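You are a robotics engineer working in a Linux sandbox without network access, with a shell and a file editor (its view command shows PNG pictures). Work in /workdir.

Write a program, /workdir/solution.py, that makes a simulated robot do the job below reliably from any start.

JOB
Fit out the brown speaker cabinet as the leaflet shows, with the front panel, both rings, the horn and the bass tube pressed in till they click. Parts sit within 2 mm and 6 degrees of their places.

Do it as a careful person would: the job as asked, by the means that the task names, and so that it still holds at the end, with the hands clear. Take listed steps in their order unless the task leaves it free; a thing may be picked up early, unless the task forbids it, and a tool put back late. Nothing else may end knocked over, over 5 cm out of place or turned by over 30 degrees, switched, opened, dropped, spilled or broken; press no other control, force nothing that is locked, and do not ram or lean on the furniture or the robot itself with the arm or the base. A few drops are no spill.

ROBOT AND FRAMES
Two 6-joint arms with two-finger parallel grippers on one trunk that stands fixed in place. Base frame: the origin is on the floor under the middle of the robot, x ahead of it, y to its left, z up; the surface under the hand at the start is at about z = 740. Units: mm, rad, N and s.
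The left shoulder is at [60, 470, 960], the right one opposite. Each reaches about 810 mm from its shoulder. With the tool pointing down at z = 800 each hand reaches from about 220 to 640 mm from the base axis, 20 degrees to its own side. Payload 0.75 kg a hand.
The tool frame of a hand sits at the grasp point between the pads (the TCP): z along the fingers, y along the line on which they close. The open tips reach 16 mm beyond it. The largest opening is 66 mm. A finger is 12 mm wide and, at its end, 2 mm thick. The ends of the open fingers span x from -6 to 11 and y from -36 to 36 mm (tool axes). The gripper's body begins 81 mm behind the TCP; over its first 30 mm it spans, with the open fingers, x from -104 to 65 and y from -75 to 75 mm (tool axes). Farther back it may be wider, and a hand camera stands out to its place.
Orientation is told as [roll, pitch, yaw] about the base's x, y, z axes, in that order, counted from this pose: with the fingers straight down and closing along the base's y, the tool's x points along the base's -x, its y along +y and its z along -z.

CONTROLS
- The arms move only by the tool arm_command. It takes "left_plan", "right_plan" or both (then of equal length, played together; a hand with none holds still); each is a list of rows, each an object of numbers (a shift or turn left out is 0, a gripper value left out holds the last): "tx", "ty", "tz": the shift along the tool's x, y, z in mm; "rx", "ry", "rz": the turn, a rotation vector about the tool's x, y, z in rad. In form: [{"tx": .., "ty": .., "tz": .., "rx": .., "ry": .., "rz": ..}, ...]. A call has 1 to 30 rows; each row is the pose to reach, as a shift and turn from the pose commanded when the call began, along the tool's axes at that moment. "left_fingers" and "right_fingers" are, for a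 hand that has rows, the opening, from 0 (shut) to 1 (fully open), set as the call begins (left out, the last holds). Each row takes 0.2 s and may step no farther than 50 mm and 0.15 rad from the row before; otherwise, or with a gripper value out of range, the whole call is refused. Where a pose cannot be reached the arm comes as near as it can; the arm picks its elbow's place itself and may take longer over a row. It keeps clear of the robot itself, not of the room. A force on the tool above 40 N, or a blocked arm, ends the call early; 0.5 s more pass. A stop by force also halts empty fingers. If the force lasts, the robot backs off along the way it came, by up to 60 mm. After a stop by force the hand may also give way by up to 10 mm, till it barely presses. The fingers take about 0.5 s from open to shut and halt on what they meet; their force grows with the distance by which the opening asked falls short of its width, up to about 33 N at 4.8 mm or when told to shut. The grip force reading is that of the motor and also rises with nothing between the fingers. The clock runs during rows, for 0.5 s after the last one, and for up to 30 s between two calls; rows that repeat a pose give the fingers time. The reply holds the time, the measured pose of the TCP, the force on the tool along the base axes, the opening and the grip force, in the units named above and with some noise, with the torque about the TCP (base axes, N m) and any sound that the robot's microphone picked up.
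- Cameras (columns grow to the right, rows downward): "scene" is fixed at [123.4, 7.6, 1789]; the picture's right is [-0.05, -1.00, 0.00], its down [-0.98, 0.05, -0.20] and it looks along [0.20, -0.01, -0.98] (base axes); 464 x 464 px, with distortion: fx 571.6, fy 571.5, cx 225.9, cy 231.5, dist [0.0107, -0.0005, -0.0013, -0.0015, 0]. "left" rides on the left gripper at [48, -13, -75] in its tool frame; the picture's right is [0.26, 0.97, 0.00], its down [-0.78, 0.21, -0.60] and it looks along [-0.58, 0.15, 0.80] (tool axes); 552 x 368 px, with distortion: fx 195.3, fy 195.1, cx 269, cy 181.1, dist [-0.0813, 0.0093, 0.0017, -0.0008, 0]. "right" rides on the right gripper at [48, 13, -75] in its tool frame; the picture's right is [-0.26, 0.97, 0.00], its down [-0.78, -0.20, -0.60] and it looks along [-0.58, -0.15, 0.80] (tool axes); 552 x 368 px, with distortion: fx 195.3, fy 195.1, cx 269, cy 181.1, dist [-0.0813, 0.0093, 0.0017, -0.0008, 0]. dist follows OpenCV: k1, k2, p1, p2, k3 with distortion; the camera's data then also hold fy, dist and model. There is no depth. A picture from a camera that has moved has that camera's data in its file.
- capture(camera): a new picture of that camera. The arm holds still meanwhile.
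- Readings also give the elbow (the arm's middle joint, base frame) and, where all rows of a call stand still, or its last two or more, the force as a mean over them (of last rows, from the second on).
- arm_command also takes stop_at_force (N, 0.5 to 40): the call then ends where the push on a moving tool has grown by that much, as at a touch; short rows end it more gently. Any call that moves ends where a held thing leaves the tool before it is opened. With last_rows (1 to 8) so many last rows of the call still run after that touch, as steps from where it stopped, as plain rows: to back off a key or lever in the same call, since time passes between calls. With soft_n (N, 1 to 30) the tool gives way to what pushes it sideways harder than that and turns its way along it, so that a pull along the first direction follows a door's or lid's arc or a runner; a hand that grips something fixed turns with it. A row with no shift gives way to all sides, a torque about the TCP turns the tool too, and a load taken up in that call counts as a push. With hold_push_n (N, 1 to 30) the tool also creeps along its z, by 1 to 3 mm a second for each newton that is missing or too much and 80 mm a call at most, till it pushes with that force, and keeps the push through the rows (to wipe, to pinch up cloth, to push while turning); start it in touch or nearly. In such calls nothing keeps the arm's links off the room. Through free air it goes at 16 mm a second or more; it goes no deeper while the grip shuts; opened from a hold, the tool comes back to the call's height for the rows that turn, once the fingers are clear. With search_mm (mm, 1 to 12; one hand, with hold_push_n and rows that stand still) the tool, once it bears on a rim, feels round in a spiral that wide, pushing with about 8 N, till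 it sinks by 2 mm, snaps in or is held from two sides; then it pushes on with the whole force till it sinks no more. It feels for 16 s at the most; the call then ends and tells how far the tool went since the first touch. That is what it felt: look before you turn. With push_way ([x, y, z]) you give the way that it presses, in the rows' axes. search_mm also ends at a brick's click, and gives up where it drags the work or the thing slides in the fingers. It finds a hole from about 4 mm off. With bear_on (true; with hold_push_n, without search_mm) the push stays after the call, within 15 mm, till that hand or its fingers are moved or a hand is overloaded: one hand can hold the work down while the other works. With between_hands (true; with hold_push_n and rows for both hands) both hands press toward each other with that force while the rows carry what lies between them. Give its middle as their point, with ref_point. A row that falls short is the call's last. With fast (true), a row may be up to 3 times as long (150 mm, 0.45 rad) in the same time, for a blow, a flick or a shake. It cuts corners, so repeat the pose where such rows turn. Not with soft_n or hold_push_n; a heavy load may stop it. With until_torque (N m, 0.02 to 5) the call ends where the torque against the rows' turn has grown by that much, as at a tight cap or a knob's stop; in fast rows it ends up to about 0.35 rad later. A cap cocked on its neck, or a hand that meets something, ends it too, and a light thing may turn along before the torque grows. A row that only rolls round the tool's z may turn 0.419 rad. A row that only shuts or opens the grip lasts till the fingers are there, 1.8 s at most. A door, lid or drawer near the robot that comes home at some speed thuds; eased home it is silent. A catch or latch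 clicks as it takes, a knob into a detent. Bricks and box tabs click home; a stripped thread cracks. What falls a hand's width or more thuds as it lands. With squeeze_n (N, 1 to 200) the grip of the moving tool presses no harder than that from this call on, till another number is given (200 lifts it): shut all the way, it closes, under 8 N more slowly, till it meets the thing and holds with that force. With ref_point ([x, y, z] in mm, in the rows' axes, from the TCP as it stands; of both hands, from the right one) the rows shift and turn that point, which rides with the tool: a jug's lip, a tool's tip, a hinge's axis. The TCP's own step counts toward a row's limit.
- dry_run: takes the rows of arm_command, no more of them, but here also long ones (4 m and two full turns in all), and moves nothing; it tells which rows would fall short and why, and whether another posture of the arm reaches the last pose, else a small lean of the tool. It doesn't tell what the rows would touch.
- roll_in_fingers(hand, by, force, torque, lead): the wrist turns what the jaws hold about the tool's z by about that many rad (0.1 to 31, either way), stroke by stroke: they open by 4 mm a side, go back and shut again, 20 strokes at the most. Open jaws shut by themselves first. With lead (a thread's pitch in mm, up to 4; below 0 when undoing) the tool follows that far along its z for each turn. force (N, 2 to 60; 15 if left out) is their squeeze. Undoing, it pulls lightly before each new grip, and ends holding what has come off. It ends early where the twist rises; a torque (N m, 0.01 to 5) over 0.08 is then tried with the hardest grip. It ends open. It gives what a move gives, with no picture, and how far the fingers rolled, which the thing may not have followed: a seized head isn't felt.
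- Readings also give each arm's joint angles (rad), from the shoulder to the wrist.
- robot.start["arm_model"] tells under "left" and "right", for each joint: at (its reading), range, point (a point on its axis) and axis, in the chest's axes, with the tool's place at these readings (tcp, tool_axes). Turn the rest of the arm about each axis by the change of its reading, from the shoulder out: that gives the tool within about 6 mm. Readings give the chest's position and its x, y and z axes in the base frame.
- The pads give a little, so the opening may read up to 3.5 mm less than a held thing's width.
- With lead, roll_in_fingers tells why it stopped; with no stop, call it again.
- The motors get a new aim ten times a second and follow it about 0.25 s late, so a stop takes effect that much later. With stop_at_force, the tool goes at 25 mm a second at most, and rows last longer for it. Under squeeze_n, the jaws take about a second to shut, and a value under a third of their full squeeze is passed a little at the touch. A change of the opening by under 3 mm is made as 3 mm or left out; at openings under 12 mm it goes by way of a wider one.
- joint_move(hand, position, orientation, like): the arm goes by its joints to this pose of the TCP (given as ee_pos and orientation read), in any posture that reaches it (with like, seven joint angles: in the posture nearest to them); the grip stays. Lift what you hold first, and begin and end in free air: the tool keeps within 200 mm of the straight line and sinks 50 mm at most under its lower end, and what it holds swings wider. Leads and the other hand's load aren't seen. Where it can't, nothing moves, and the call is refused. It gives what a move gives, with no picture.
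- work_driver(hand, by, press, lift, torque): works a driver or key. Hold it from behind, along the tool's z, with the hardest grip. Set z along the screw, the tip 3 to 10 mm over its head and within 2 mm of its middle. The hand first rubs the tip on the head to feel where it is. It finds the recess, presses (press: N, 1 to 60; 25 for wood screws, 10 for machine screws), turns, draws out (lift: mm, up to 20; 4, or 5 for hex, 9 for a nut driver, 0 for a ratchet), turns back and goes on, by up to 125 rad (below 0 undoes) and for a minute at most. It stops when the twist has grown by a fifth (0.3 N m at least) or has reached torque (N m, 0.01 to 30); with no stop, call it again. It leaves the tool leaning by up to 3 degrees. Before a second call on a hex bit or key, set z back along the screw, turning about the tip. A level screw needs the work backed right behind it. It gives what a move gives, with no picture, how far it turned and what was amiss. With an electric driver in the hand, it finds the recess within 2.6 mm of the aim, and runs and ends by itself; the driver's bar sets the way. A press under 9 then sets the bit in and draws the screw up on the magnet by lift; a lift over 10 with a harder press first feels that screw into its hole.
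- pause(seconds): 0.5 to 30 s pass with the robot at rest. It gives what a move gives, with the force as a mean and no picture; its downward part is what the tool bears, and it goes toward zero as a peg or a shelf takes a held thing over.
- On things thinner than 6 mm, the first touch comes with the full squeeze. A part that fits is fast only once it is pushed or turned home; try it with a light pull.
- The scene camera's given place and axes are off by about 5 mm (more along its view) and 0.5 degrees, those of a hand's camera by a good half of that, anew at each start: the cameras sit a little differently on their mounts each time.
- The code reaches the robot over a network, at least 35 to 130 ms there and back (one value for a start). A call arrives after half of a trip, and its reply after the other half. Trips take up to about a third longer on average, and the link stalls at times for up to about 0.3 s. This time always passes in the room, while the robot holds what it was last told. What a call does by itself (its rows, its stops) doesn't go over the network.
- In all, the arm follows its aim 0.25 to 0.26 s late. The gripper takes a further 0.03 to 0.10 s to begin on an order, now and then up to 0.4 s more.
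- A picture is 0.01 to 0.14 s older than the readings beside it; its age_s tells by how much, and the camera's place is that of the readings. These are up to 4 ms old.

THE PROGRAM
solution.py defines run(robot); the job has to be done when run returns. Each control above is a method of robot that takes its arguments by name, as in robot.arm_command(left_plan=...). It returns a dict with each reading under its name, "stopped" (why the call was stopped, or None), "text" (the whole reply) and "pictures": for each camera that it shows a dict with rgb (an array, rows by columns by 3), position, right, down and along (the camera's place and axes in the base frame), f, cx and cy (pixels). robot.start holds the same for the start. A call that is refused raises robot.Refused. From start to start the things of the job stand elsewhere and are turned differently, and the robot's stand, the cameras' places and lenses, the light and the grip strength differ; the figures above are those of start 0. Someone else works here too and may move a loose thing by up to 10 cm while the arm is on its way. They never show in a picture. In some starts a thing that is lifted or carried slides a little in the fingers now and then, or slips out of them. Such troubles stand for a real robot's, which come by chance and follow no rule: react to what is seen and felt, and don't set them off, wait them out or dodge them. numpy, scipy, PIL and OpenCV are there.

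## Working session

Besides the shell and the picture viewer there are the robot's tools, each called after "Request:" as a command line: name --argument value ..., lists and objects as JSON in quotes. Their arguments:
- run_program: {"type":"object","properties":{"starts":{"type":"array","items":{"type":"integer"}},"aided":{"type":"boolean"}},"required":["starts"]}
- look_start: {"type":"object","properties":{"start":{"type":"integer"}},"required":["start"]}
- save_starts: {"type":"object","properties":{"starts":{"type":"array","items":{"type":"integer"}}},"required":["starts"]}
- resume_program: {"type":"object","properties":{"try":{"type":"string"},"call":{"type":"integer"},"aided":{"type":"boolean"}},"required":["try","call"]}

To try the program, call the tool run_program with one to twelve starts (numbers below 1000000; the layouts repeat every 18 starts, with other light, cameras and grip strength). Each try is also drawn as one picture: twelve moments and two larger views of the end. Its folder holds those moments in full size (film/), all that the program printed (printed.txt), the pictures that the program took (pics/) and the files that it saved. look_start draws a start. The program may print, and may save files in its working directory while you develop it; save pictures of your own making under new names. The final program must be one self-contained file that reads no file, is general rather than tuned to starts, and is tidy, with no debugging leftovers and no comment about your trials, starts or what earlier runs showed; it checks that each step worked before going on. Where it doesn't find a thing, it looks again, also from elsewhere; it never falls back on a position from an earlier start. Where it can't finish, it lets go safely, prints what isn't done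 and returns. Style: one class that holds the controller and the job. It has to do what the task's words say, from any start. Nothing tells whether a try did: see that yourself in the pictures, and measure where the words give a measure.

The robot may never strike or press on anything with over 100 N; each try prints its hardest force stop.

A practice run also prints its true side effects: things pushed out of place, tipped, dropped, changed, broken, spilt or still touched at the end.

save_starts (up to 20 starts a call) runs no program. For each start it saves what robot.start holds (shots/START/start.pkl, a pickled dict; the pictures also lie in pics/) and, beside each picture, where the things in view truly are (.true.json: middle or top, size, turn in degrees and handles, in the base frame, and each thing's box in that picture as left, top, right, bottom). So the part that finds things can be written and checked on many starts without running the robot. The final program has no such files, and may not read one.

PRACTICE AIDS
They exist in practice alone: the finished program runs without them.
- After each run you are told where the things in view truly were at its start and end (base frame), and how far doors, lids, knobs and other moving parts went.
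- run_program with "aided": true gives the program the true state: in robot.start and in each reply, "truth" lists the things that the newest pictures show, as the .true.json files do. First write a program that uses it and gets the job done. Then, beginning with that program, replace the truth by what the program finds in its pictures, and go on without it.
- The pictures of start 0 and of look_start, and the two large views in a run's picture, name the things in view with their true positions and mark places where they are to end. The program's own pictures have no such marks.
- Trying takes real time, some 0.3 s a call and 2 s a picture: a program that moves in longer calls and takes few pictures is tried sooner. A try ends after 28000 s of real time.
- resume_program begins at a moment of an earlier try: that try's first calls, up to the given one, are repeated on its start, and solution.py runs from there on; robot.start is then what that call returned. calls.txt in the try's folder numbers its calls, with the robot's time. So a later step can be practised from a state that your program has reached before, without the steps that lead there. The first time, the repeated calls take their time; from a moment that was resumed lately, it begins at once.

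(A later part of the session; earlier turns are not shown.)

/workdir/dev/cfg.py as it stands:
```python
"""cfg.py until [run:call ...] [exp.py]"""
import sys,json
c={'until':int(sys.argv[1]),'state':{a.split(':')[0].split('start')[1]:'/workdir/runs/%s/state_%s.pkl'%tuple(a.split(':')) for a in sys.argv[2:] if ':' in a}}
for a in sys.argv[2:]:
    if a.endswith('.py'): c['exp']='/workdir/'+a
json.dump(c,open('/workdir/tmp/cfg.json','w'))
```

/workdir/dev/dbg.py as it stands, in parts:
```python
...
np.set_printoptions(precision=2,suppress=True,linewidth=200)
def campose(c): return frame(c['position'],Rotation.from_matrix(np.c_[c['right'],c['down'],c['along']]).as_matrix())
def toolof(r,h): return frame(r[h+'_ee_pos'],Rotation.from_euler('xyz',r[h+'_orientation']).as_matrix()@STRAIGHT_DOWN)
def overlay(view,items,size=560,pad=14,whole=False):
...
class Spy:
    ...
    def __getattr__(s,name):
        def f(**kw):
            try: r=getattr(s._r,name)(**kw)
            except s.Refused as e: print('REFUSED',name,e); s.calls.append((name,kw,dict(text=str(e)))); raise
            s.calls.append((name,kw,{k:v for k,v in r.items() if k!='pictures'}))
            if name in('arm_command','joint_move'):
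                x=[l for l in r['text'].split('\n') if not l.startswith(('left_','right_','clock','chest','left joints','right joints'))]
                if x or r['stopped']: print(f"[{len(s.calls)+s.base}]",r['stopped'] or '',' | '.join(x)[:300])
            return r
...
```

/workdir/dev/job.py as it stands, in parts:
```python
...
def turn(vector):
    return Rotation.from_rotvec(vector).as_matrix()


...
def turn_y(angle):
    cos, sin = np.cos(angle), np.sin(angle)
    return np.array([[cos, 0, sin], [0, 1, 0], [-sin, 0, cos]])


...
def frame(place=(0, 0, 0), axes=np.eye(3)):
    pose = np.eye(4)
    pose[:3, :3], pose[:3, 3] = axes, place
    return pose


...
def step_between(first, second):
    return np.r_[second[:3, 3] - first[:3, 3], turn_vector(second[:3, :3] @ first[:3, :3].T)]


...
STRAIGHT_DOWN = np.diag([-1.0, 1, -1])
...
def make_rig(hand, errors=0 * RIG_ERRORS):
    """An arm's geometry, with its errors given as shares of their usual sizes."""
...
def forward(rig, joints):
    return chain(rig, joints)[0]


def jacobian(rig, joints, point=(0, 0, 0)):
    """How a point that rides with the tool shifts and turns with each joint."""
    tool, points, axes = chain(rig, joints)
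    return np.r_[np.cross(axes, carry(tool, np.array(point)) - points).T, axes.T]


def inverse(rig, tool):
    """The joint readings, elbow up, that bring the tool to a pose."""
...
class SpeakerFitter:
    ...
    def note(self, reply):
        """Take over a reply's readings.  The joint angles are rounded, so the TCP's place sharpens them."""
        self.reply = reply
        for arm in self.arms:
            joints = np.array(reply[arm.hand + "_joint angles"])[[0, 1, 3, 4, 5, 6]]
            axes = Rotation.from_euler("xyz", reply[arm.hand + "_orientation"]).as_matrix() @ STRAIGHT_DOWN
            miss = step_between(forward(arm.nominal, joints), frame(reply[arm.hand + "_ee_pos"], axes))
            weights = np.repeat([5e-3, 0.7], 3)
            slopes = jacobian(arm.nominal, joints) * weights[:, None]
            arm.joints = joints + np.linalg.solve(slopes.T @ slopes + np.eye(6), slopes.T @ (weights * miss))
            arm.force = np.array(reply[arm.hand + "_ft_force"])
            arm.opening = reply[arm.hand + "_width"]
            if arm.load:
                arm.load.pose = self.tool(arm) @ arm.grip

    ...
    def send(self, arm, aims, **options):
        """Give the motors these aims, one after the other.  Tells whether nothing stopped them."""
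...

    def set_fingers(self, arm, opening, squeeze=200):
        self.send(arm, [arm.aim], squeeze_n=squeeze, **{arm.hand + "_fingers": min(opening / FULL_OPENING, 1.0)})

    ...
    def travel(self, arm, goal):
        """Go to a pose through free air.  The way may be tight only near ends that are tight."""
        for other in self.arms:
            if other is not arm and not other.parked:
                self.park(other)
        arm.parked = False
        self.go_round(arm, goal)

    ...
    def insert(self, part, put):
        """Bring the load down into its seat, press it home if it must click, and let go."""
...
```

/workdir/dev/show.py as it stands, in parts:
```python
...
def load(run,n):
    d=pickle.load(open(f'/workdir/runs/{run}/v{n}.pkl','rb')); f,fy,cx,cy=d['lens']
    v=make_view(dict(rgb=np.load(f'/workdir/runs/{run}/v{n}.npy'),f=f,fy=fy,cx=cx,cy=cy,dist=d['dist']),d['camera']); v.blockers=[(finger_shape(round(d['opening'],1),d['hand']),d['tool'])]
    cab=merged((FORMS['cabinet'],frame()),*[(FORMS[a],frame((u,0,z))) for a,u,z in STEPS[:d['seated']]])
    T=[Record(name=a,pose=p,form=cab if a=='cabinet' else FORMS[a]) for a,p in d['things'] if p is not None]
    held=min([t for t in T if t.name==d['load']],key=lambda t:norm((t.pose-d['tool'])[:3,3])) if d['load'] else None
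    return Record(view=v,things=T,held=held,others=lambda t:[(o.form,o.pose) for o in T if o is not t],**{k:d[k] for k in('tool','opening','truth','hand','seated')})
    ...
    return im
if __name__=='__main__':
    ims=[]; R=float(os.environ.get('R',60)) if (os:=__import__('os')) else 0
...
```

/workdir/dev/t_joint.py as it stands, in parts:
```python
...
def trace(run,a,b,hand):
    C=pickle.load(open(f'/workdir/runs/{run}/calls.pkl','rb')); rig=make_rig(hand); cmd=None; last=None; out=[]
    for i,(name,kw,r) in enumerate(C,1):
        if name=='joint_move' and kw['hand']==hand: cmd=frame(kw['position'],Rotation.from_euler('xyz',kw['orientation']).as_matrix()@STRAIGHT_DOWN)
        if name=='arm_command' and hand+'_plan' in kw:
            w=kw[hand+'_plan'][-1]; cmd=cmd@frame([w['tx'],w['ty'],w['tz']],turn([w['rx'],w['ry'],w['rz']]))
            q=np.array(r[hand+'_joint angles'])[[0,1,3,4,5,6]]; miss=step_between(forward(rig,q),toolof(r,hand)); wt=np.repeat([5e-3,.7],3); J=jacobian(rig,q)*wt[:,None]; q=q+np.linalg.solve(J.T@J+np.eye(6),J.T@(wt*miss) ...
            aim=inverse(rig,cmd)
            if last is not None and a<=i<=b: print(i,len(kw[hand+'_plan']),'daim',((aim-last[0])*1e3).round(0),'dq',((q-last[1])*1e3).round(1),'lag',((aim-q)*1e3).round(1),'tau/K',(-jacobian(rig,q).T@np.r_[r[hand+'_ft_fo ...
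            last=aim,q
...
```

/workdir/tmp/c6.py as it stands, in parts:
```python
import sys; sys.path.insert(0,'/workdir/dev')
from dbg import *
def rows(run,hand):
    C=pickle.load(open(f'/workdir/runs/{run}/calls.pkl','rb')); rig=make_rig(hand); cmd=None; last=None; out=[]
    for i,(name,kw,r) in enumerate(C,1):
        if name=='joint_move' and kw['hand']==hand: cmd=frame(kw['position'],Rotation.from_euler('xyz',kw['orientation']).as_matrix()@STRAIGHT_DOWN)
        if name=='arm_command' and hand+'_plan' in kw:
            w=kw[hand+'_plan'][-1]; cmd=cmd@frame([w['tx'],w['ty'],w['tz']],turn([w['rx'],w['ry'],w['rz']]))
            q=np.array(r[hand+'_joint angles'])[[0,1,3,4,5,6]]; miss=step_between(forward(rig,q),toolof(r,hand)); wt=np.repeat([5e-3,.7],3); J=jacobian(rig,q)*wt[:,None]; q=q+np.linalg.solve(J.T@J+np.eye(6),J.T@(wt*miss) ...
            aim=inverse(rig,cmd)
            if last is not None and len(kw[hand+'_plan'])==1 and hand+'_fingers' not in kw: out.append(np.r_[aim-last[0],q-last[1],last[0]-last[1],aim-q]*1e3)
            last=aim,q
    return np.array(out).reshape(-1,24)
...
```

```bash
cd /workdir/dev; cat > ../tmp/ik1.py <<'E'
import sys; sys.path.insert(0,'/workdir/dev')
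from dbg import *
from multiprocessing import Pool
def calls(run,hand,cmd=None):
    C=pickle.load(open(f'/workdir/runs/{run}/calls.pkl','rb')); rig=make_rig(hand); out=[]
    for i,(name,kw,r) in enumerate(C,1):
        if name=='joint_move' and kw['hand']==hand: cmd=frame(kw['position'],Rotation.from_euler('xyz',kw['orientation']).as_matrix()@STRAIGHT_DOWN)
        if name=='arm_command' and hand+'_plan' in kw:
            rows=[cmd@frame([w['tx'],w['ty'],w['tz']],turn([w['rx'],w['ry'],w['rz']])) for w in kw[hand+'_plan']]; prev=cmd; cmd=rows[-1]
            q=np.array(r[hand+'_joint angles'])[[0,1,3,4,5,6]]; miss=step_between(forward(rig,q),toolof(r,hand)); wt=np.repeat([5e-3,.7],3); J=jacobian(rig,q)*wt[:,None]; q=q+np.linalg.solve(J.T@J+np.eye(6),J.T@(wt*miss))
            out.append(Record(aims=np.array([inverse(rig,p) for p in [prev]+rows]),q=q,J=jacobian(rig,q),F=np.r_[r[hand+'_ft_force'],r[hand+'_ft_torque']],fing=hand+'_fingers' in kw))
    return out
D=calls('023_start40','right',pickle.load(open('/workdir/runs/020_start40/state_64.pkl','rb'))['arms'][0].command)[-112:]
if __name__=='__main__':
    L=np.array([d.aims[-1]-d.q for d in D])*1e3; F=np.array([d.F for d in D]); J=D[0].J
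    print(np.linalg.svd(J*np.repeat([1e-3,1],3)[:,None])[1])
    A=np.c_[L,np.ones(len(L))]; c=np.linalg.lstsq(A,F,rcond=None)[0]; print(c.T.round(3)); print('res',(F-A@c).std(0),'raw',F.std(0))
    T=-(np.c_[F[:,:3],F[:,3:]*1e3]@J)/1e3; T3=-(F[:,:3]@J[:3,:3])/1e3; T6=-(F[:,3:]@J[3:,3:])
    for k in range(36,112): print(((D[k].aims[-1]-D[35].aims[-1])*1e3).round(0)[[1,2,4]],'q',((D[k].q-D[35].q)*1e3).round(1),'t3',T3[k].round(1),'tw',T6[k].round(2))
E
python3 ../tmp/ik1.py
```

```text
[1.83 1.53 0.93 0.34 0.29 0.14]
[[-0.75 -0.1   0.17  0.15  0.22  0.04  1.18]
 [-0.92 -0.12  0.23  0.1   0.24  0.06  1.07]
 [ 0.31  0.07  0.09  0.06  0.07 -0.03  2.19]
 [ 0.01 -0.   -0.   -0.   -0.   -0.   -0.02]
 [ 0.01 -0.    0.    0.    0.   -0.    0.02]
 [ 0.   -0.    0.    0.01 -0.    0.    0.02]]
res [0.78 0.98 0.5  0.04 0.03 0.02] raw [1.66 2.04 1.   0.04 0.04 0.02]
[0. 3. 0.] q [-0.  -0.   0.1  0.   1.9 -0.6] t3 [-0.2  1.   0.8] tw [-0.03  0.04 -0.02]
[0. 6. 0.] q [ 0.6  0.1  8.6 -1.7  1.2 -0.2] t3 [-0.1  0.1  0.3] tw [0.03 0.01 0.  ]
[0. 9. 0.] q [ 0.4  0.1  8.9 -1.5  2.8 -0.2] t3 [0.1 0.6 1.1] tw [-0.04 -0.03  0.01]
[ 0. 12.  0.] q [ 0.6  0.6 10.3  2.9  4.5 -0.2] t3 [-0.1 -0.   0.3] tw [-0.    0.04 -0.01]
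[ 0. 15.  0.] q [ 0.6  0.2 13.8  0.4  6.3 -0.1] t3 [-0.2  0.7  0.8] tw [-0.05 -0.05  0.01]
[ 0. 18.  0.] q [ 0.6  0.3 19.3  0.3  2.  -0.4] t3 [-0.3  0.7  1.1] tw [-0.02 -0.03  0.02]
[ 0. 21.  0.] q [ 0.4  0.5 19.2  0.2  8.8 -0.1] t3 [ 0.2 -0.3 -0.6] tw [-0.06  0.04 -0.03]
[ 0. 24.  0.] q [ 0.8  0.2 25.3 -1.4  3.7  0.1] t3 [-0.5  0.3  1. ] tw [-0.01 -0.06  0.  ]
[ 0. 27.  0.] q [ 0.6  0.1 30.4 -1.6  0.3 -0.2] t3 [-0.3  0.8  1.5] tw [-0.02 -0.05 -0.01]
[ 0. 24.  0.] q [ 0.6  0.1 30.5 -1.7  2.1 -0.2] t3 [ 0.2  0.1 -0.2] tw [-0.01  0.04  0.01]
[ 0. 21.  0.] q [ 0.6  0.3 30.3 -1.6  6.9  0.4] t3 [-0.2 -0.6 -0.9] tw [0.01 0.03 0.02]
[ 0. 18.  0.] q [ 0.5  0.1 30.1 -1.3  6.5  0.3] t3 [ 0.7 -0.2 -0.7] tw [ 0.03 -0.04  0.02]
[ 0. 15.  0.] q [ 0.6  0.6 23.2 -1.5  8.8 -0.1] t3 [ 0.3 -0.4 -1.3] tw [0.06 0.07 0.03]
[ 0. 12.  0.] q [ 0.7  0.5 23.  -1.8  8.3 -0.1] t3 [ 0.5 -0.4 -1.1] tw [ 0.03 -0.03  0.03]
[0. 9. 0.] q [ 0.5  0.8 15.9 -1.9 11.4 -0.3] t3 [-0.   0.2 -0.6] tw [ 0.03 -0.05 -0.  ]
[0. 6. 0.] q [ 0.3  0.2 16.2 -1.7  9.9 -0.4] t3 [ 0.5 -0.8 -1.3] tw [0.05 0.03 0.05]
[0. 3. 0.] q [ 1.1  0.8 10.4 -1.5 12.2  0.1] t3 [ 0.2 -1.  -1.7] tw [-0.01  0.03  0.01]
[ 0. -0.  0.] q [ 1.1  0.1  7.  -2.1 13.6 -0.1] t3 [ 0.3 -0.7 -1.4] tw [0.03 0.06 0.02]
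[ 0. -3.  0.] q [ 1.2  0.1 -0.4 -2.1 15.7  0.1] t3 [-0.4 -0.6 -1.2] tw [ 0.02  0.02 -0.  ]
[ 0. -6.  0.] q [ 1.1  0.6 -4.5 -1.7 14.4  0.4] t3 [ 0.1 -0.3 -1.1] tw [0.02 0.01 0.05]
[ 0. -9.  0.] q [ 1.2  0.7 -5.  -1.8 13.5  0.4] t3 [-0.1 -0.4 -0.5] tw [ 0.01 -0.03 -0.  ]
[  0. -12.   0.] q [ 1.2  0.4 -8.5 -2.2 15.8  0.2] t3 [-0.1 -1.3 -1.7] tw [0.   0.04 0.01]
[  0. -15.   0.] q [  1.    0.8 -10.4  -1.8  15.8   0.2] t3 [-0.2 -0.6 -1.3] tw [0.02 0.05 0.  ]
[  0. -18.   0.] q [  1.3   0.6 -14.3  -1.7  16.5   0. ] t3 [ 0.5 -0.3 -0.9] tw [ 0.04 -0.01  0.04]
[  0. -21.   0.] q [  1.3   0.7 -18.7  -1.6  18.8   0.3] t3 [ 0.  -0.8 -1.2] tw [-0.01 -0.01  0.  ]
[  0. -24.   0.] q [  1.4   0.8 -20.5  -1.7  18.6   0.2] t3 [ 0.4 -0.3 -1.4] tw [0.05 0.01 0.02]
[  0. -27.   0.] q [  0.9   0.7 -20.9  -2.2   6.7   3.4] t3 [-0.1  0.1  0.4] tw [-0.04 -0.03 -0.01]
[  0. -30.   0.] q [  1.    0.6 -21.   -2.1   6.7   3.4] t3 [ 0.4 -0.7 -0.6] tw [-0.05  0.06  0.02]
[  0. -33.   0.] q [  1.4   0.9 -24.   -2.    9.3   3.3] t3 [ 0.2 -0.8 -1.2] tw [-0.01  0.05 -0.  ]
[ 0. -3.  0.] q [ 1.3  0.5 -8.9 -2.   8.7  3.1] t3 [-0.3  0.6  1.1] tw [-0.03 -0.03 -0.02]
[ 3. -3.  0.] q [ 1.   0.2 -7.4 -1.8  9.4  3.1] t3 [0.3 0.7 0.9] tw [-0.02  0.06  0.01]
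[ 6. -3.  0.] q [ 1.1  0.6 -6.6 -2.   9.9  3.2] t3 [-0.2  0.3  0.6] tw [ 0.01 -0.02  0.03]
[ 9. -3.  0.] q [ 1.5  1.2 -4.3 -3.6  7.   5.2] t3 [0.  0.5 0.7] tw [-0.05 -0.07  0.05]
[12. -3.  0.] q [ 1.3  3.4 -3.9 -3.5 13.9  5.3] t3 [-0.3  0.  -0.3] tw [-0.01  0.05  0.01]
[15. -3.  0.] q [ 1.2  5.6 -3.8 -3.3 13.8  5.4] t3 [ 0.   0.4 -0.5] tw [ 0.02 -0.06  0.01]
[18. -3.  0.] q [ 1.4  5.8 -3.8 -3.6  8.5  5.5] t3 [-0.4  0.8  0.6] tw [ 0.02 -0.1   0.01]
[21. -3.  0.] q [ 1.6  9.4 -3.8 -3.4  9.1  2.2] t3 [ 0.   0.3 -0.2] tw [0.   0.04 0.01]
[24. -3.  0.] q [ 1.4 12.2 -3.5 -3.4  7.   2.4] t3 [ 0.9  0.5 -0. ] tw [0.04 0.03 0.01]
[27. -3.  0.] q [ 1.7 14.5 -3.1 -3.7  7.5  2.1] t3 [0.4 0.5 0.4] tw [-0.02 -0.09  0.02]
[30. -3.  0.] q [ 1.6 16.2 -2.2 -3.6  6.5  2.2] t3 [ 0.6  0.2 -0.1] tw [0.02 0.04 0.05]
[27. -3.  0.] q [ 1.5 17.6 -1.8 -3.4 10.3  2.2] t3 [ 0.1  0.5 -0.1] tw [0.01 0.04 0.04]
[24. -3.  0.] q [ 1.4 17.6 -1.8  1.2 11.9  2.1] t3 [ 0.2 -0.2 -0.2] tw [ 0.01  0.01 -0.02]
[21. -3.  0.] q [ 1.9 17.4 -1.7  1.5 17.   2.1] t3 [ 0.3 -0.2 -0.9] tw [ 0.01  0.05 -0.02]
[18. -3.  0.] q [ 1.7 18.  -2.6  1.7  8.2 -1.3] t3 [-0.2  0.3  0.7] tw [ 0.03 -0.09 -0.  ]
[15. -3.  0.] q [ 1.4 17.8 -2.4  3.1  9.6 -3.9] t3 [-0.2 -0.3  0. ] tw [-0.    0.02 -0.02]
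[12. -3.  0.] q [ 1.4 17.8 -2.5  3.2  8.8 -4.6] t3 [-0.3 -0.1  0.4] tw [-0.   -0.07 -0.02]
[ 9. -3.  0.] q [ 1.4 17.5 -2.1  3.  10.3 -4.5] t3 [-0.4 -0.8 -0.4] tw [0.03 0.06 0.  ]
[ 6. -3.  0.] q [ 1.4 17.5 -2.6  3.2  9.  -4.6] t3 [-0.5 -0.3  0.5] tw [-0.07 -0.07 -0.02]
[ 3. -3.  0.] q [ 1.3 17.4 -2.6  3.3  7.  -4.6] t3 [-0.3 -0.3  0.8] tw [-0.03  0.   -0.04]
[ 0. -3.  0.] q [ 1.3 16.7 -2.6  3.2 14.  -4.7] t3 [-0.3 -1.  -0.4] tw [-0.03  0.07  0.02]
[-3. -3.  0.] q [ 1.1 14.2 -3.7  1.3  8.8 -4.7] t3 [-0.2 -0.   0.9] tw [-0.04 -0.05 -0.03]
[-6. -3.  0.] q [ 1.1 13.8 -3.4  1.4 10.5 -4.7] t3 [-0.1 -0.6 -0.1] tw [-0.03  0.04  0.01]
[-9. -3.  0.] q [ 1.4 11.3 -4.   1.2 15.7 -4.8] t3 [ 0.  -1.  -0.5] tw [-0.02  0.08 -0.01]
[-12.  -3.   0.] q [ 1.4  5.4 -3.6  3.3 12.  -4.6] t3 [-0.3 -0.2  0.7] tw [ 0.03 -0.09 -0.01]
[-15.  -3.   0.] q [ 1.3  3.4 -4.7  1.5  8.4 -4.5] t3 [-0.3 -1.   0.5] tw [-0.02 -0.04 -0.  ]
[-18.  -3.   0.] q [ 1.1 -1.3 -4.   1.5  8.3 -4.9] t3 [-0.3 -0.5  0.7] tw [-0.01  0.04 -0.  ]
[-21.  -3.   0.] q [ 1.3 -1.9 -4.2  1.5 11.9 -4.9] t3 [-0.3 -0.9  0.3] tw [-0.02  0.05 -0.01]
[-24.  -3.   0.] q [ 0.8 -7.3 -4.3  0.4  8.5 -4.6] t3 [-0.5 -0.   1. ] tw [-0.02 -0.06  0.02]
[-27.  -3.   0.] q [ 0.7 -7.7 -3.9  0.1 10.1 -4.6] t3 [ 0.2 -0.6  0.2] tw [-0.05  0.04 -0.03]
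[-30.  -3.   0.] q [ 1.  -8.2 -4.   0.1 13.9 -4.5] t3 [ 0.2 -1.2 -0.3] tw [-0.01  0.05 -0.  ]
[ 0. -3.  0.] q [ 0.9 -8.3 -3.7  0.4  2.9 -4.6] t3 [-0.4  1.   0.9] tw [ 0.04 -0.01  0.03]
[ 0. -3.  3.] q [ 0.9 -6.9 -3.9  0.2 13.9 -3.5] t3 [ 0.1  0.1 -0.6] tw [0.04 0.03 0.04]
[ 0. -3.  6.] q [ 1.1 -6.7 -3.8 -0.1 13.9 -2. ] t3 [-0.   0.5  0.3] tw [ 0.03 -0.04  0.03]
[ 0. -3.  9.] q [ 0.8 -6.7 -3.6  0.3 13.9 -2.2] t3 [0.2 0.8 0.6] tw [ 0.02 -0.03  0.05]
[ 0. -3. 12.] q [ 0.7 -6.6 -3.4  0.3 13.9 -2.2] t3 [-0.1  0.1 -0.3] tw [-0.03  0.06  0.  ]
[ 0. -3. 15.] q [ 0.9 -6.7 -3.1 -0.2 24.8 -1.7] t3 [ 0.2  0.2 -0.7] tw [-0.    0.06 -0.  ]
[ 0. -3. 12.] q [ 0.9 -4.9 -4.   0.3 27.7 -1.7] t3 [-0.4  0.  -0.7] tw [ 0.03 -0.03  0.01]
[ 0. -3.  9.] q [ 0.9 -4.8 -3.6  1.4 20.9 -2.2] t3 [ 0.2 -0.  -0.8] tw [ 0.05 -0.04  0.03]
[ 0. -3.  6.] q [ 0.8 -4.7 -3.7  1.3 20.9 -2.2] t3 [-0.1 -0.2 -0.9] tw [ 0.01 -0.08  0.  ]
[ 0. -3.  3.] q [ 0.7 -3.3 -4.2  1.7 19.  -1.6] t3 [ 0.5 -0.4 -1.2] tw [ 0.03 -0.09 -0.03]
[ 0. -3.  0.] q [ 0.3 -3.3 -4.8  3.5 18.8 -1.8] t3 [-0.2 -0.6 -1.9] tw [ 0.01 -0.01  0.02]
[ 0. -3. -3.] q [ 0.6 -3.2 -4.7  3.2  7.2 -1.9] t3 [0.2 0.1 0.2] tw [-0.02 -0.08  0.  ]
[ 0. -3. -6.] q [ 0.6 -3.1 -4.9  3.2  7.1 -1.9] t3 [ 0.3  0.1 -0.7] tw [-0.02  0.01 -0.02]
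[ 0. -3. -9.] q [ 0.5 -2.1 -6.5  3.2  9.  -2. ] t3 [ 0.2 -0.7 -1.6] tw [0.01 0.07 0.02]
[  0.  -3. -12.] q [ 0.3 -2.2 -6.8  3.3 -4.  -2.2] t3 [-0.3  0.3  0.3] tw [ 0.03 -0.04  0.03]
[  0.  -3. -15.] q [ 0.2 -2.  -6.8  3.3 -4.1 -2.1] t3 [ 0.5  0.  -0.2] tw [-0.01 -0.02  0.01]
```

```bash
cd /workdir; cat > tmp/e3.py <<'E'
def work(s):
    arm=s.arms[0]; np.set_printoptions(precision=1,suppress=True)
    s.travel(arm,frame([420,-100,900],turn_y(-0.3)@STRAIGHT_DOWN)); a0=arm.joints+arm.sag; q0=arm.joints
    def out(tag):
        J=jacobian(arm.nominal,arm.joints); print('%-9s'%tag,' '.join('%5.1f'%v for v in (arm.joints-q0)*1e3),'|',-(arm.force@J[:3,:3])/1e3,'%.1f'%s.reply['clock'])
    def go(tag,d,**k): s.send(arm,[a0+np.array(d)*1e-3],**k); out(tag)
    for k in range(5): go('same',[0]*6)
    for k in range(10): go('tiny',[0,0.02*(k%2),0,0,0,0])
    for k in range(10): go('spin',[0,0,0,0,0,30*(k%2)])
    for k in range(16): go('0.5',[0,0.5*k,0,0,0,0])
    for k in range(10):
        P=forward(arm.nominal,a0+np.array([0,0,20*(-1)**k,0,0,0])*1e-3)
        s.note(s.robot.joint_move(hand='right',position=P[:3,3].tolist(),orientation=Rotation.from_matrix(P[:3,:3]@STRAIGHT_DOWN).as_euler('xyz').tolist(),like=s.reply['right_joint angles'])); out('jm')
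        arm.command=P; arm.aim=inverse(arm.nominal,P)
    for k in range(8): go('slow',[0,0,20*(-1)**k,0,0,0],stop_at_force=30)
    for k in range(6): s.note(s.robot.pause(seconds=1)); out('pause')
    print(s.robot.dry_run(right_plan=[dict(tz=3)])['text'])
Dev.work=work
E
python3 dev/cfg.py 1 020_start40:64 tmp/e3.py
```

```text
(no output)
```

Request:
resume_program --try "020_start40" --call 64

```text
start 40: the program ran to its end; ended at 255 s after 71 calls; force stops 0; side effects: none; picture: runs/024_start40/film.png
truly, at the start (base frame, mm): brown speaker cabinet middle [408.0, -143.0, 771.0], turned -93.0 degrees; green crossover board middle [298.0, 31.0, 751.0], turned -49.0 degrees; foam block middle [535.0, 155.0, 758.0], turned -144.0 degrees; cabinet brace middle [477.0, 61.0, 768.0], turned -99.0 degrees; cabinet brace middle [524.0, 53.0, 768.0], turned -99.0 degrees; woofer middle [293.0, -350.0, 756.0], turned 70.0 degrees; woofer middle [519.0, -353.0, 756.0], turned -142.0 degrees; tweeter middle [326.0, -419.0, 752.0], turned 106.0 degrees; grey front panel middle [429.0, -266.0, 748.0], turned -88.0 degrees; silver trim ring middle [322.0, -45.0, 745.0], turned -94.0 degrees; silver trim ring middle [421.0, -33.0, 745.0], turned 65.0 degrees; red tweeter horn middle [518.0, -40.0, 747.0], turned 96.0 degrees; black bass tube middle [395.0, 80.0, 754.0], turned -109.0 degrees; brace stand middle [500.0, 57.0, 748.0], turned -99.0 degrees; black heat sink middle [375.0, 245.0, 758.0], turned -82.0 degrees; red fuse middle [310.0, 295.0, 756.0], turned -90.0 degrees
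truly, at the end (base frame, mm): brown speaker cabinet middle [408.0, -143.0, 771.0], turned -93.0 degrees; green crossover board middle [298.0, 31.0, 751.0], turned -49.0 degrees; foam block middle [535.0, 155.0, 758.0], turned -144.0 degrees; cabinet brace middle [477.0, 61.0, 768.0], turned -99.0 degrees; cabinet brace middle [524.0, 53.0, 768.0], turned -99.0 degrees; woofer middle [293.0, -350.0, 756.0], turned 70.0 degrees; woofer middle [519.0, -353.0, 756.0], turned -142.0 degrees; tweeter middle [326.0, -419.0, 752.0], turned 106.0 degrees; grey front panel middle [429.0, -266.0, 748.0], turned -88.0 degrees; silver trim ring middle [322.0, -45.0, 745.0], turned -94.0 degrees; silver trim ring middle [421.0, -33.0, 745.0], turned 65.0 degrees; red tweeter horn middle [518.0, -40.0, 747.0], turned 96.0 degrees; black bass tube middle [395.0, 80.0, 754.0], turned -109.0 degrees; speaker leaflet middle [631.0, -120.0, 887.0], turned -90.0 degrees; brace stand middle [500.0, 57.0, 748.0], turned -99.0 degrees; mixer chassis middle [375.0, 580.0, 764.0], turned -90.0 degrees
0.8   4.1 | [0.1 0.7 0.3] 220.1
0.5         0.8   2.7  -0.0   1.4   0.9   4.2 | [ 0.1  0.2 -0.3] 220.9
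0.5         0.8   2.7  -0.0   1.4   0.9   4.2 | [-0.1  0.3  0. ] 221.7
0.5         0.8   2.8   0.0   1.4   0.9   4.2 | [0.3 0.5 0. ] 222.4
0.5         0.9   2.8   0.1   1.4   0.9   4.2 | [-0.   0.6  0.1] 223.2
0.5         0.9   2.9   0.2   1.4   0.9   4.2 | [0.1 0.5 0.2] 224.0
0.5         0.8   3.0   0.0   1.5  -2.6   4.2 | [-0.1  0.   0.6] 224.8
0.5         0.8   3.0   0.5   1.7  -4.1   4.2 | [-0.6  0.7  0.9] 225.5
0.5         0.8   3.3   0.5   1.5  -4.1   4.2 | [-0.   0.1  0.3] 226.3
0.5         0.7   3.3   0.8   1.9  -4.0   2.8 | [-0.3  0.6  0.6] 227.1
0.5         0.7   3.3   1.6   1.9  -5.0   2.8 | [-0.1  0.7  0.9] 227.8
jm          0.5   3.6   9.1   3.5   3.3   2.8 | [-0.3  0.5  0.7] 228.6
jm          0.4   3.9 -12.5   3.1   2.3  -1.1 | [ 0.5 -0.2 -1.2] 229.4
jm          0.4   3.3  13.5   3.3  -1.3  -0.8 | [-0.3  0.6  1. ] 230.2
jm          0.3   3.6 -17.1   3.1   8.1  -0.8 | [-0.  -1.1 -1.7] 231.0
jm          0.7   3.3  12.3  -0.1   0.5  -0.9 | [-0.9  0.8  0.9] 231.8
jm          0.2   4.0 -15.7   4.9   4.4  -2.7 | [-0.6 -0.4 -1. ] 232.7
jm          0.1   3.8  14.4   3.2   0.4  -2.8 | [ 0.1 -0.6 -0. ] 233.5
jm          0.4   3.5 -13.9   4.8   2.6  -2.8 | [-0.1 -0.7 -1.2] 234.3
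jm          0.2   3.8  10.0   3.1   2.1  -3.0 | [-0.2  0.2  0.7] 235.1
jm          0.0   4.4 -12.5   1.1   4.4  -2.8 | [ 0.3 -0.7 -1.1] 235.9
slow        0.6   4.3  12.2   3.5  -1.3  -2.8 | [-0.5  0.3  0.9] 237.1
slow        0.2   3.5  -6.8   2.9   0.7  -2.7 | [ 0.4 -0.6 -1. ] 238.4
slow       -0.2   4.0  10.6   4.9  -0.4  -2.8 | [-0.3  0.5  0.7] 239.7
slow        0.2   3.6 -14.4   1.1   4.0  -2.6 | [ 0.5 -0.6 -1.3] 240.9
slow        0.0   3.6  21.7   4.7  -6.0  -3.2 | [-0.1  0.4  1. ] 242.2
slow        0.2   3.7  -4.2   1.6  -2.8  -2.6 | [-0.2 -0.6 -1.1] 243.5
slow        0.3   3.6  14.3   1.4  -5.5  -2.5 | [-0.5  0.4  0.6] 244.7
slow       -0.4   3.6 -12.6   3.2   0.7  -4.4 | [ 0.3 -0.3 -1. ] 246.0
pause      -0.3   3.6 -13.6   3.0  -0.6  -4.7 | [ 0.6 -0.2 -0.6] 247.6
pause      -0.5   3.7 -13.9   2.9  -0.7  -4.7 | [ 0.5 -0.4 -0.8] 249.1
pause      -1.0   3.4 -14.1   3.0  -1.1  -4.9 | [ 0.4  0.2 -0.2] 250.7
pause      -1.0   3.9 -15.3   3.0  -0.6  -5.0 | [ 0.4  0.  -0.3] 252.2
pause      -1.0   3.8 -15.7   2.5  -0.9  -5.0 | [-0.   0.  -0.2] 253.8
pause      -1.0   3.7 -15.9   2.5  -1.0  -5.0 | [-0.2 -0.3 -0.5] 255.3
every row is in reach
 135   255s pictures 22 real 56 cpu 1
```

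```bash
cd /workdir; head -45 runs/024_start40/printed.txt
```

```text
same        0.1   0.2  -0.2  -0.4  -1.2   0.1 | [0.1 0.5 0. ] 196.7
same        0.2   0.3  -0.1  -0.4  -1.2   0.1 | [-0.3  0.   0.3] 197.5
same        0.1   0.5  -0.1   0.1  -1.0   0.3 | [ 0.4  0.  -0.1] 198.3
same       -0.0   0.4  -0.0   0.1  -0.9   0.3 | [0.  0.3 0.4] 199.0
same        0.1   0.5   0.1   0.2  -0.9   0.4 | [-0.1  0.3  0.1] 199.9
tiny        0.1   0.6   0.1   0.2  -1.0   0.4 | [0.1 0.5 0.1] 200.6
tiny        0.0   0.5   0.2   0.2  -0.1   0.3 | [ 0.3 -0.4 -0.9] 201.4
tiny        0.1   0.6   0.1   0.2  -0.2   0.4 | [ 0.4 -0.3 -0.9] 202.2
tiny        0.1   0.6   0.1   0.2  -0.2   0.4 | [ 0.1 -0.5 -1. ] 203.0
tiny        0.2   1.2  -0.5   0.2  -0.1   0.4 | [ 0.8 -0.5 -1.1] 203.7
tiny        0.2   1.2  -0.5   0.2  -0.1   0.4 | [ 0.5 -0.3 -0.8] 204.5
tiny        0.3   1.7  -1.5   0.3   0.4   0.4 | [ 0.2  0.  -0.6] 205.3
tiny        0.3   1.7  -1.5   0.3   0.4   0.4 | [ 0.3 -0.3 -0.7] 206.1
tiny        0.4   1.8  -1.7   0.3   0.3   0.4 | [ 0.1  0.1 -0.5] 206.8
tiny        0.4   1.8  -1.7   0.3   0.3   0.4 | [ 0.5  0.1 -0.6] 207.6
spin        0.5   1.8  -1.8   0.3   0.2   0.4 | [ 0.1 -0.6 -1. ] 208.4
spin        1.0   1.5  -1.7   5.1   0.2  20.1 | [-0.1  0.3 -0.1] 209.1
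spin        1.0   1.5  -1.9   5.1   2.3   3.7 | [ 0.5 -0.7 -1. ] 209.9
spin        0.9   1.7  -2.1   5.5   2.3  20.7 | [-0.2 -0.4 -0.2] 210.7
spin        0.7   1.6  -1.7   5.1   2.7   4.3 | [-0.  -0.2 -0.8] 211.4
spin       -0.0   1.7  -1.4   5.3   2.7  23.4 | [ 0.5 -0.2 -0.4] 212.2
spin        0.4   1.7  -0.6   3.2  -3.3   3.9 | [-0.5  0.2  0.2] 213.0
spin        0.6   1.6  -0.3   3.3   4.0  26.7 | [ 0.9 -0.3 -0.8] 213.8
spin        0.6   2.1   0.1   1.4  -4.7   9.6 | [0.2 0.1 0.2] 214.7
spin        0.6   2.1   0.1   1.7  -3.0  23.4 | [ 0.2 -0.1  0.3] 215.5
0.5         0.6   1.8   0.6   1.7  -0.5   6.3 | [-0.2  0.1 -0.5] 216.3
0.5         0.8   1.7   0.6   1.4   1.0   4.1 | [0.3 0.8 0.2] 217.0
0.5         0.8   1.7   0.6   1.4   1.0   4.1 | [-0.5  0.6 -0.1] 217.8
0.5         0.8   1.9   0.7   1.4   1.0   4.1 | [-0.6  0.1 -0.1] 218.6
0.5         0.8   1.9   0.7   1.4   1.0   4.1 | [ 0.3  0.  -0.4] 219.3
0.5         0.8   2.0   0.4   1.4   0.8   4.1 | [0.1 0.7 0.3] 220.1
0.5         0.8   2.7  -0.0   1.4   0.9   4.2 | [ 0.1  0.2 -0.3] 220.9
0.5         0.8   2.7  -0.0   1.4   0.9   4.2 | [-0.1  0.3  0. ] 221.7
0.5         0.8   2.8   0.0   1.4   0.9   4.2 | [0.3 0.5 0. ] 222.4
0.5         0.9   2.8   0.1   1.4   0.9   4.2 | [-0.   0.6  0.1] 223.2
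0.5         0.9   2.9   0.2   1.4   0.9   4.2 | [0.1 0.5 0.2] 224.0
0.5         0.8   3.0   0.0   1.5  -2.6   4.2 | [-0.1  0.   0.6] 224.8
0.5         0.8   3.0   0.5   1.7  -4.1   4.2 | [-0.6  0.7  0.9] 225.5
0.5         0.8   3.3   0.5   1.5  -4.1   4.2 | [-0.   0.1  0.3] 226.3
0.5         0.7   3.3   0.8   1.9  -4.0   2.8 | [-0.3  0.6  0.6] 227.1
0.5         0.7   3.3   1.6   1.9  -5.0   2.8 | [-0.1  0.7  0.9] 227.8
jm          0.5   3.6   9.1   3.5   3.3   2.8 | [-0.3  0.5  0.7] 228.6
jm          0.4   3.9 -12.5   3.1   2.3  -1.1 | [ 0.5 -0.2 -1.2] 229.4
jm          0.4   3.3  13.5   3.3  -1.3  -0.8 | [-0.3  0.6  1. ] 230.2
jm          0.3   3.6 -17.1   3.1   8.1  -0.8 | [-0.  -1.1 -1.7] 231.0
```

```bash
cd /workdir; ls; ls src dev tmp | head -120; wc -l src/*
```

```text
dev
pics
runs
shots
solution.py
src
start0
tmp
dev:
__pycache__
build.sh
cfg.py
dbg.py
fit0.py
harness.py
job.py
lib0.py
meas.py
mo.py
pfit.py
plot.py
sfm.py
show.py
t_joint.py
t_plan.py
t_search.py
t_show.py
t_why.py
tour.py
vis0.py

src:
10_geometry.py
15_hand.py
20_things.py
25_grasps.py
30_vision.py
35_calibration.py
40_motion.py
50_sight.py
60_plan.py
70_handling.py
80_job.py

tmp:
a.png
b.png
c2.py
c3.py
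c4.py
c5.py
c6.py
cab1.py
cabposes.pkl
cabposes10.pkl
cfg.json
col.pkl
col.py
dyn.py
e1.py
e2.py
e3.py
f1.py
f2.py
g.py
ik1.py
j1.pkl
j1.py
k1.py
k2.py
k3.py
k4.py
k5.py
kin.py
lf.py
m.py
mont.py
p1.py
p2.py
p3.py
poses10.pkl
r1.py
r2.py
s1.py
s2.py
s3.py
s4.py
scenes0.png
scenes1.png
sfm10.pkl
t1.py
v1.py
  315 src/10_geometry.py
   36 src/15_hand.py
  151 src/20_things.py
   58 src/25_grasps.py
  256 src/30_vision.py
   73 src/35_calibration.py
  193 src/40_motion.py
  181 src/50_sight.py
   96 src/60_plan.py
  121 src/70_handling.py
   43 src/80_job.py
 1523 total
```

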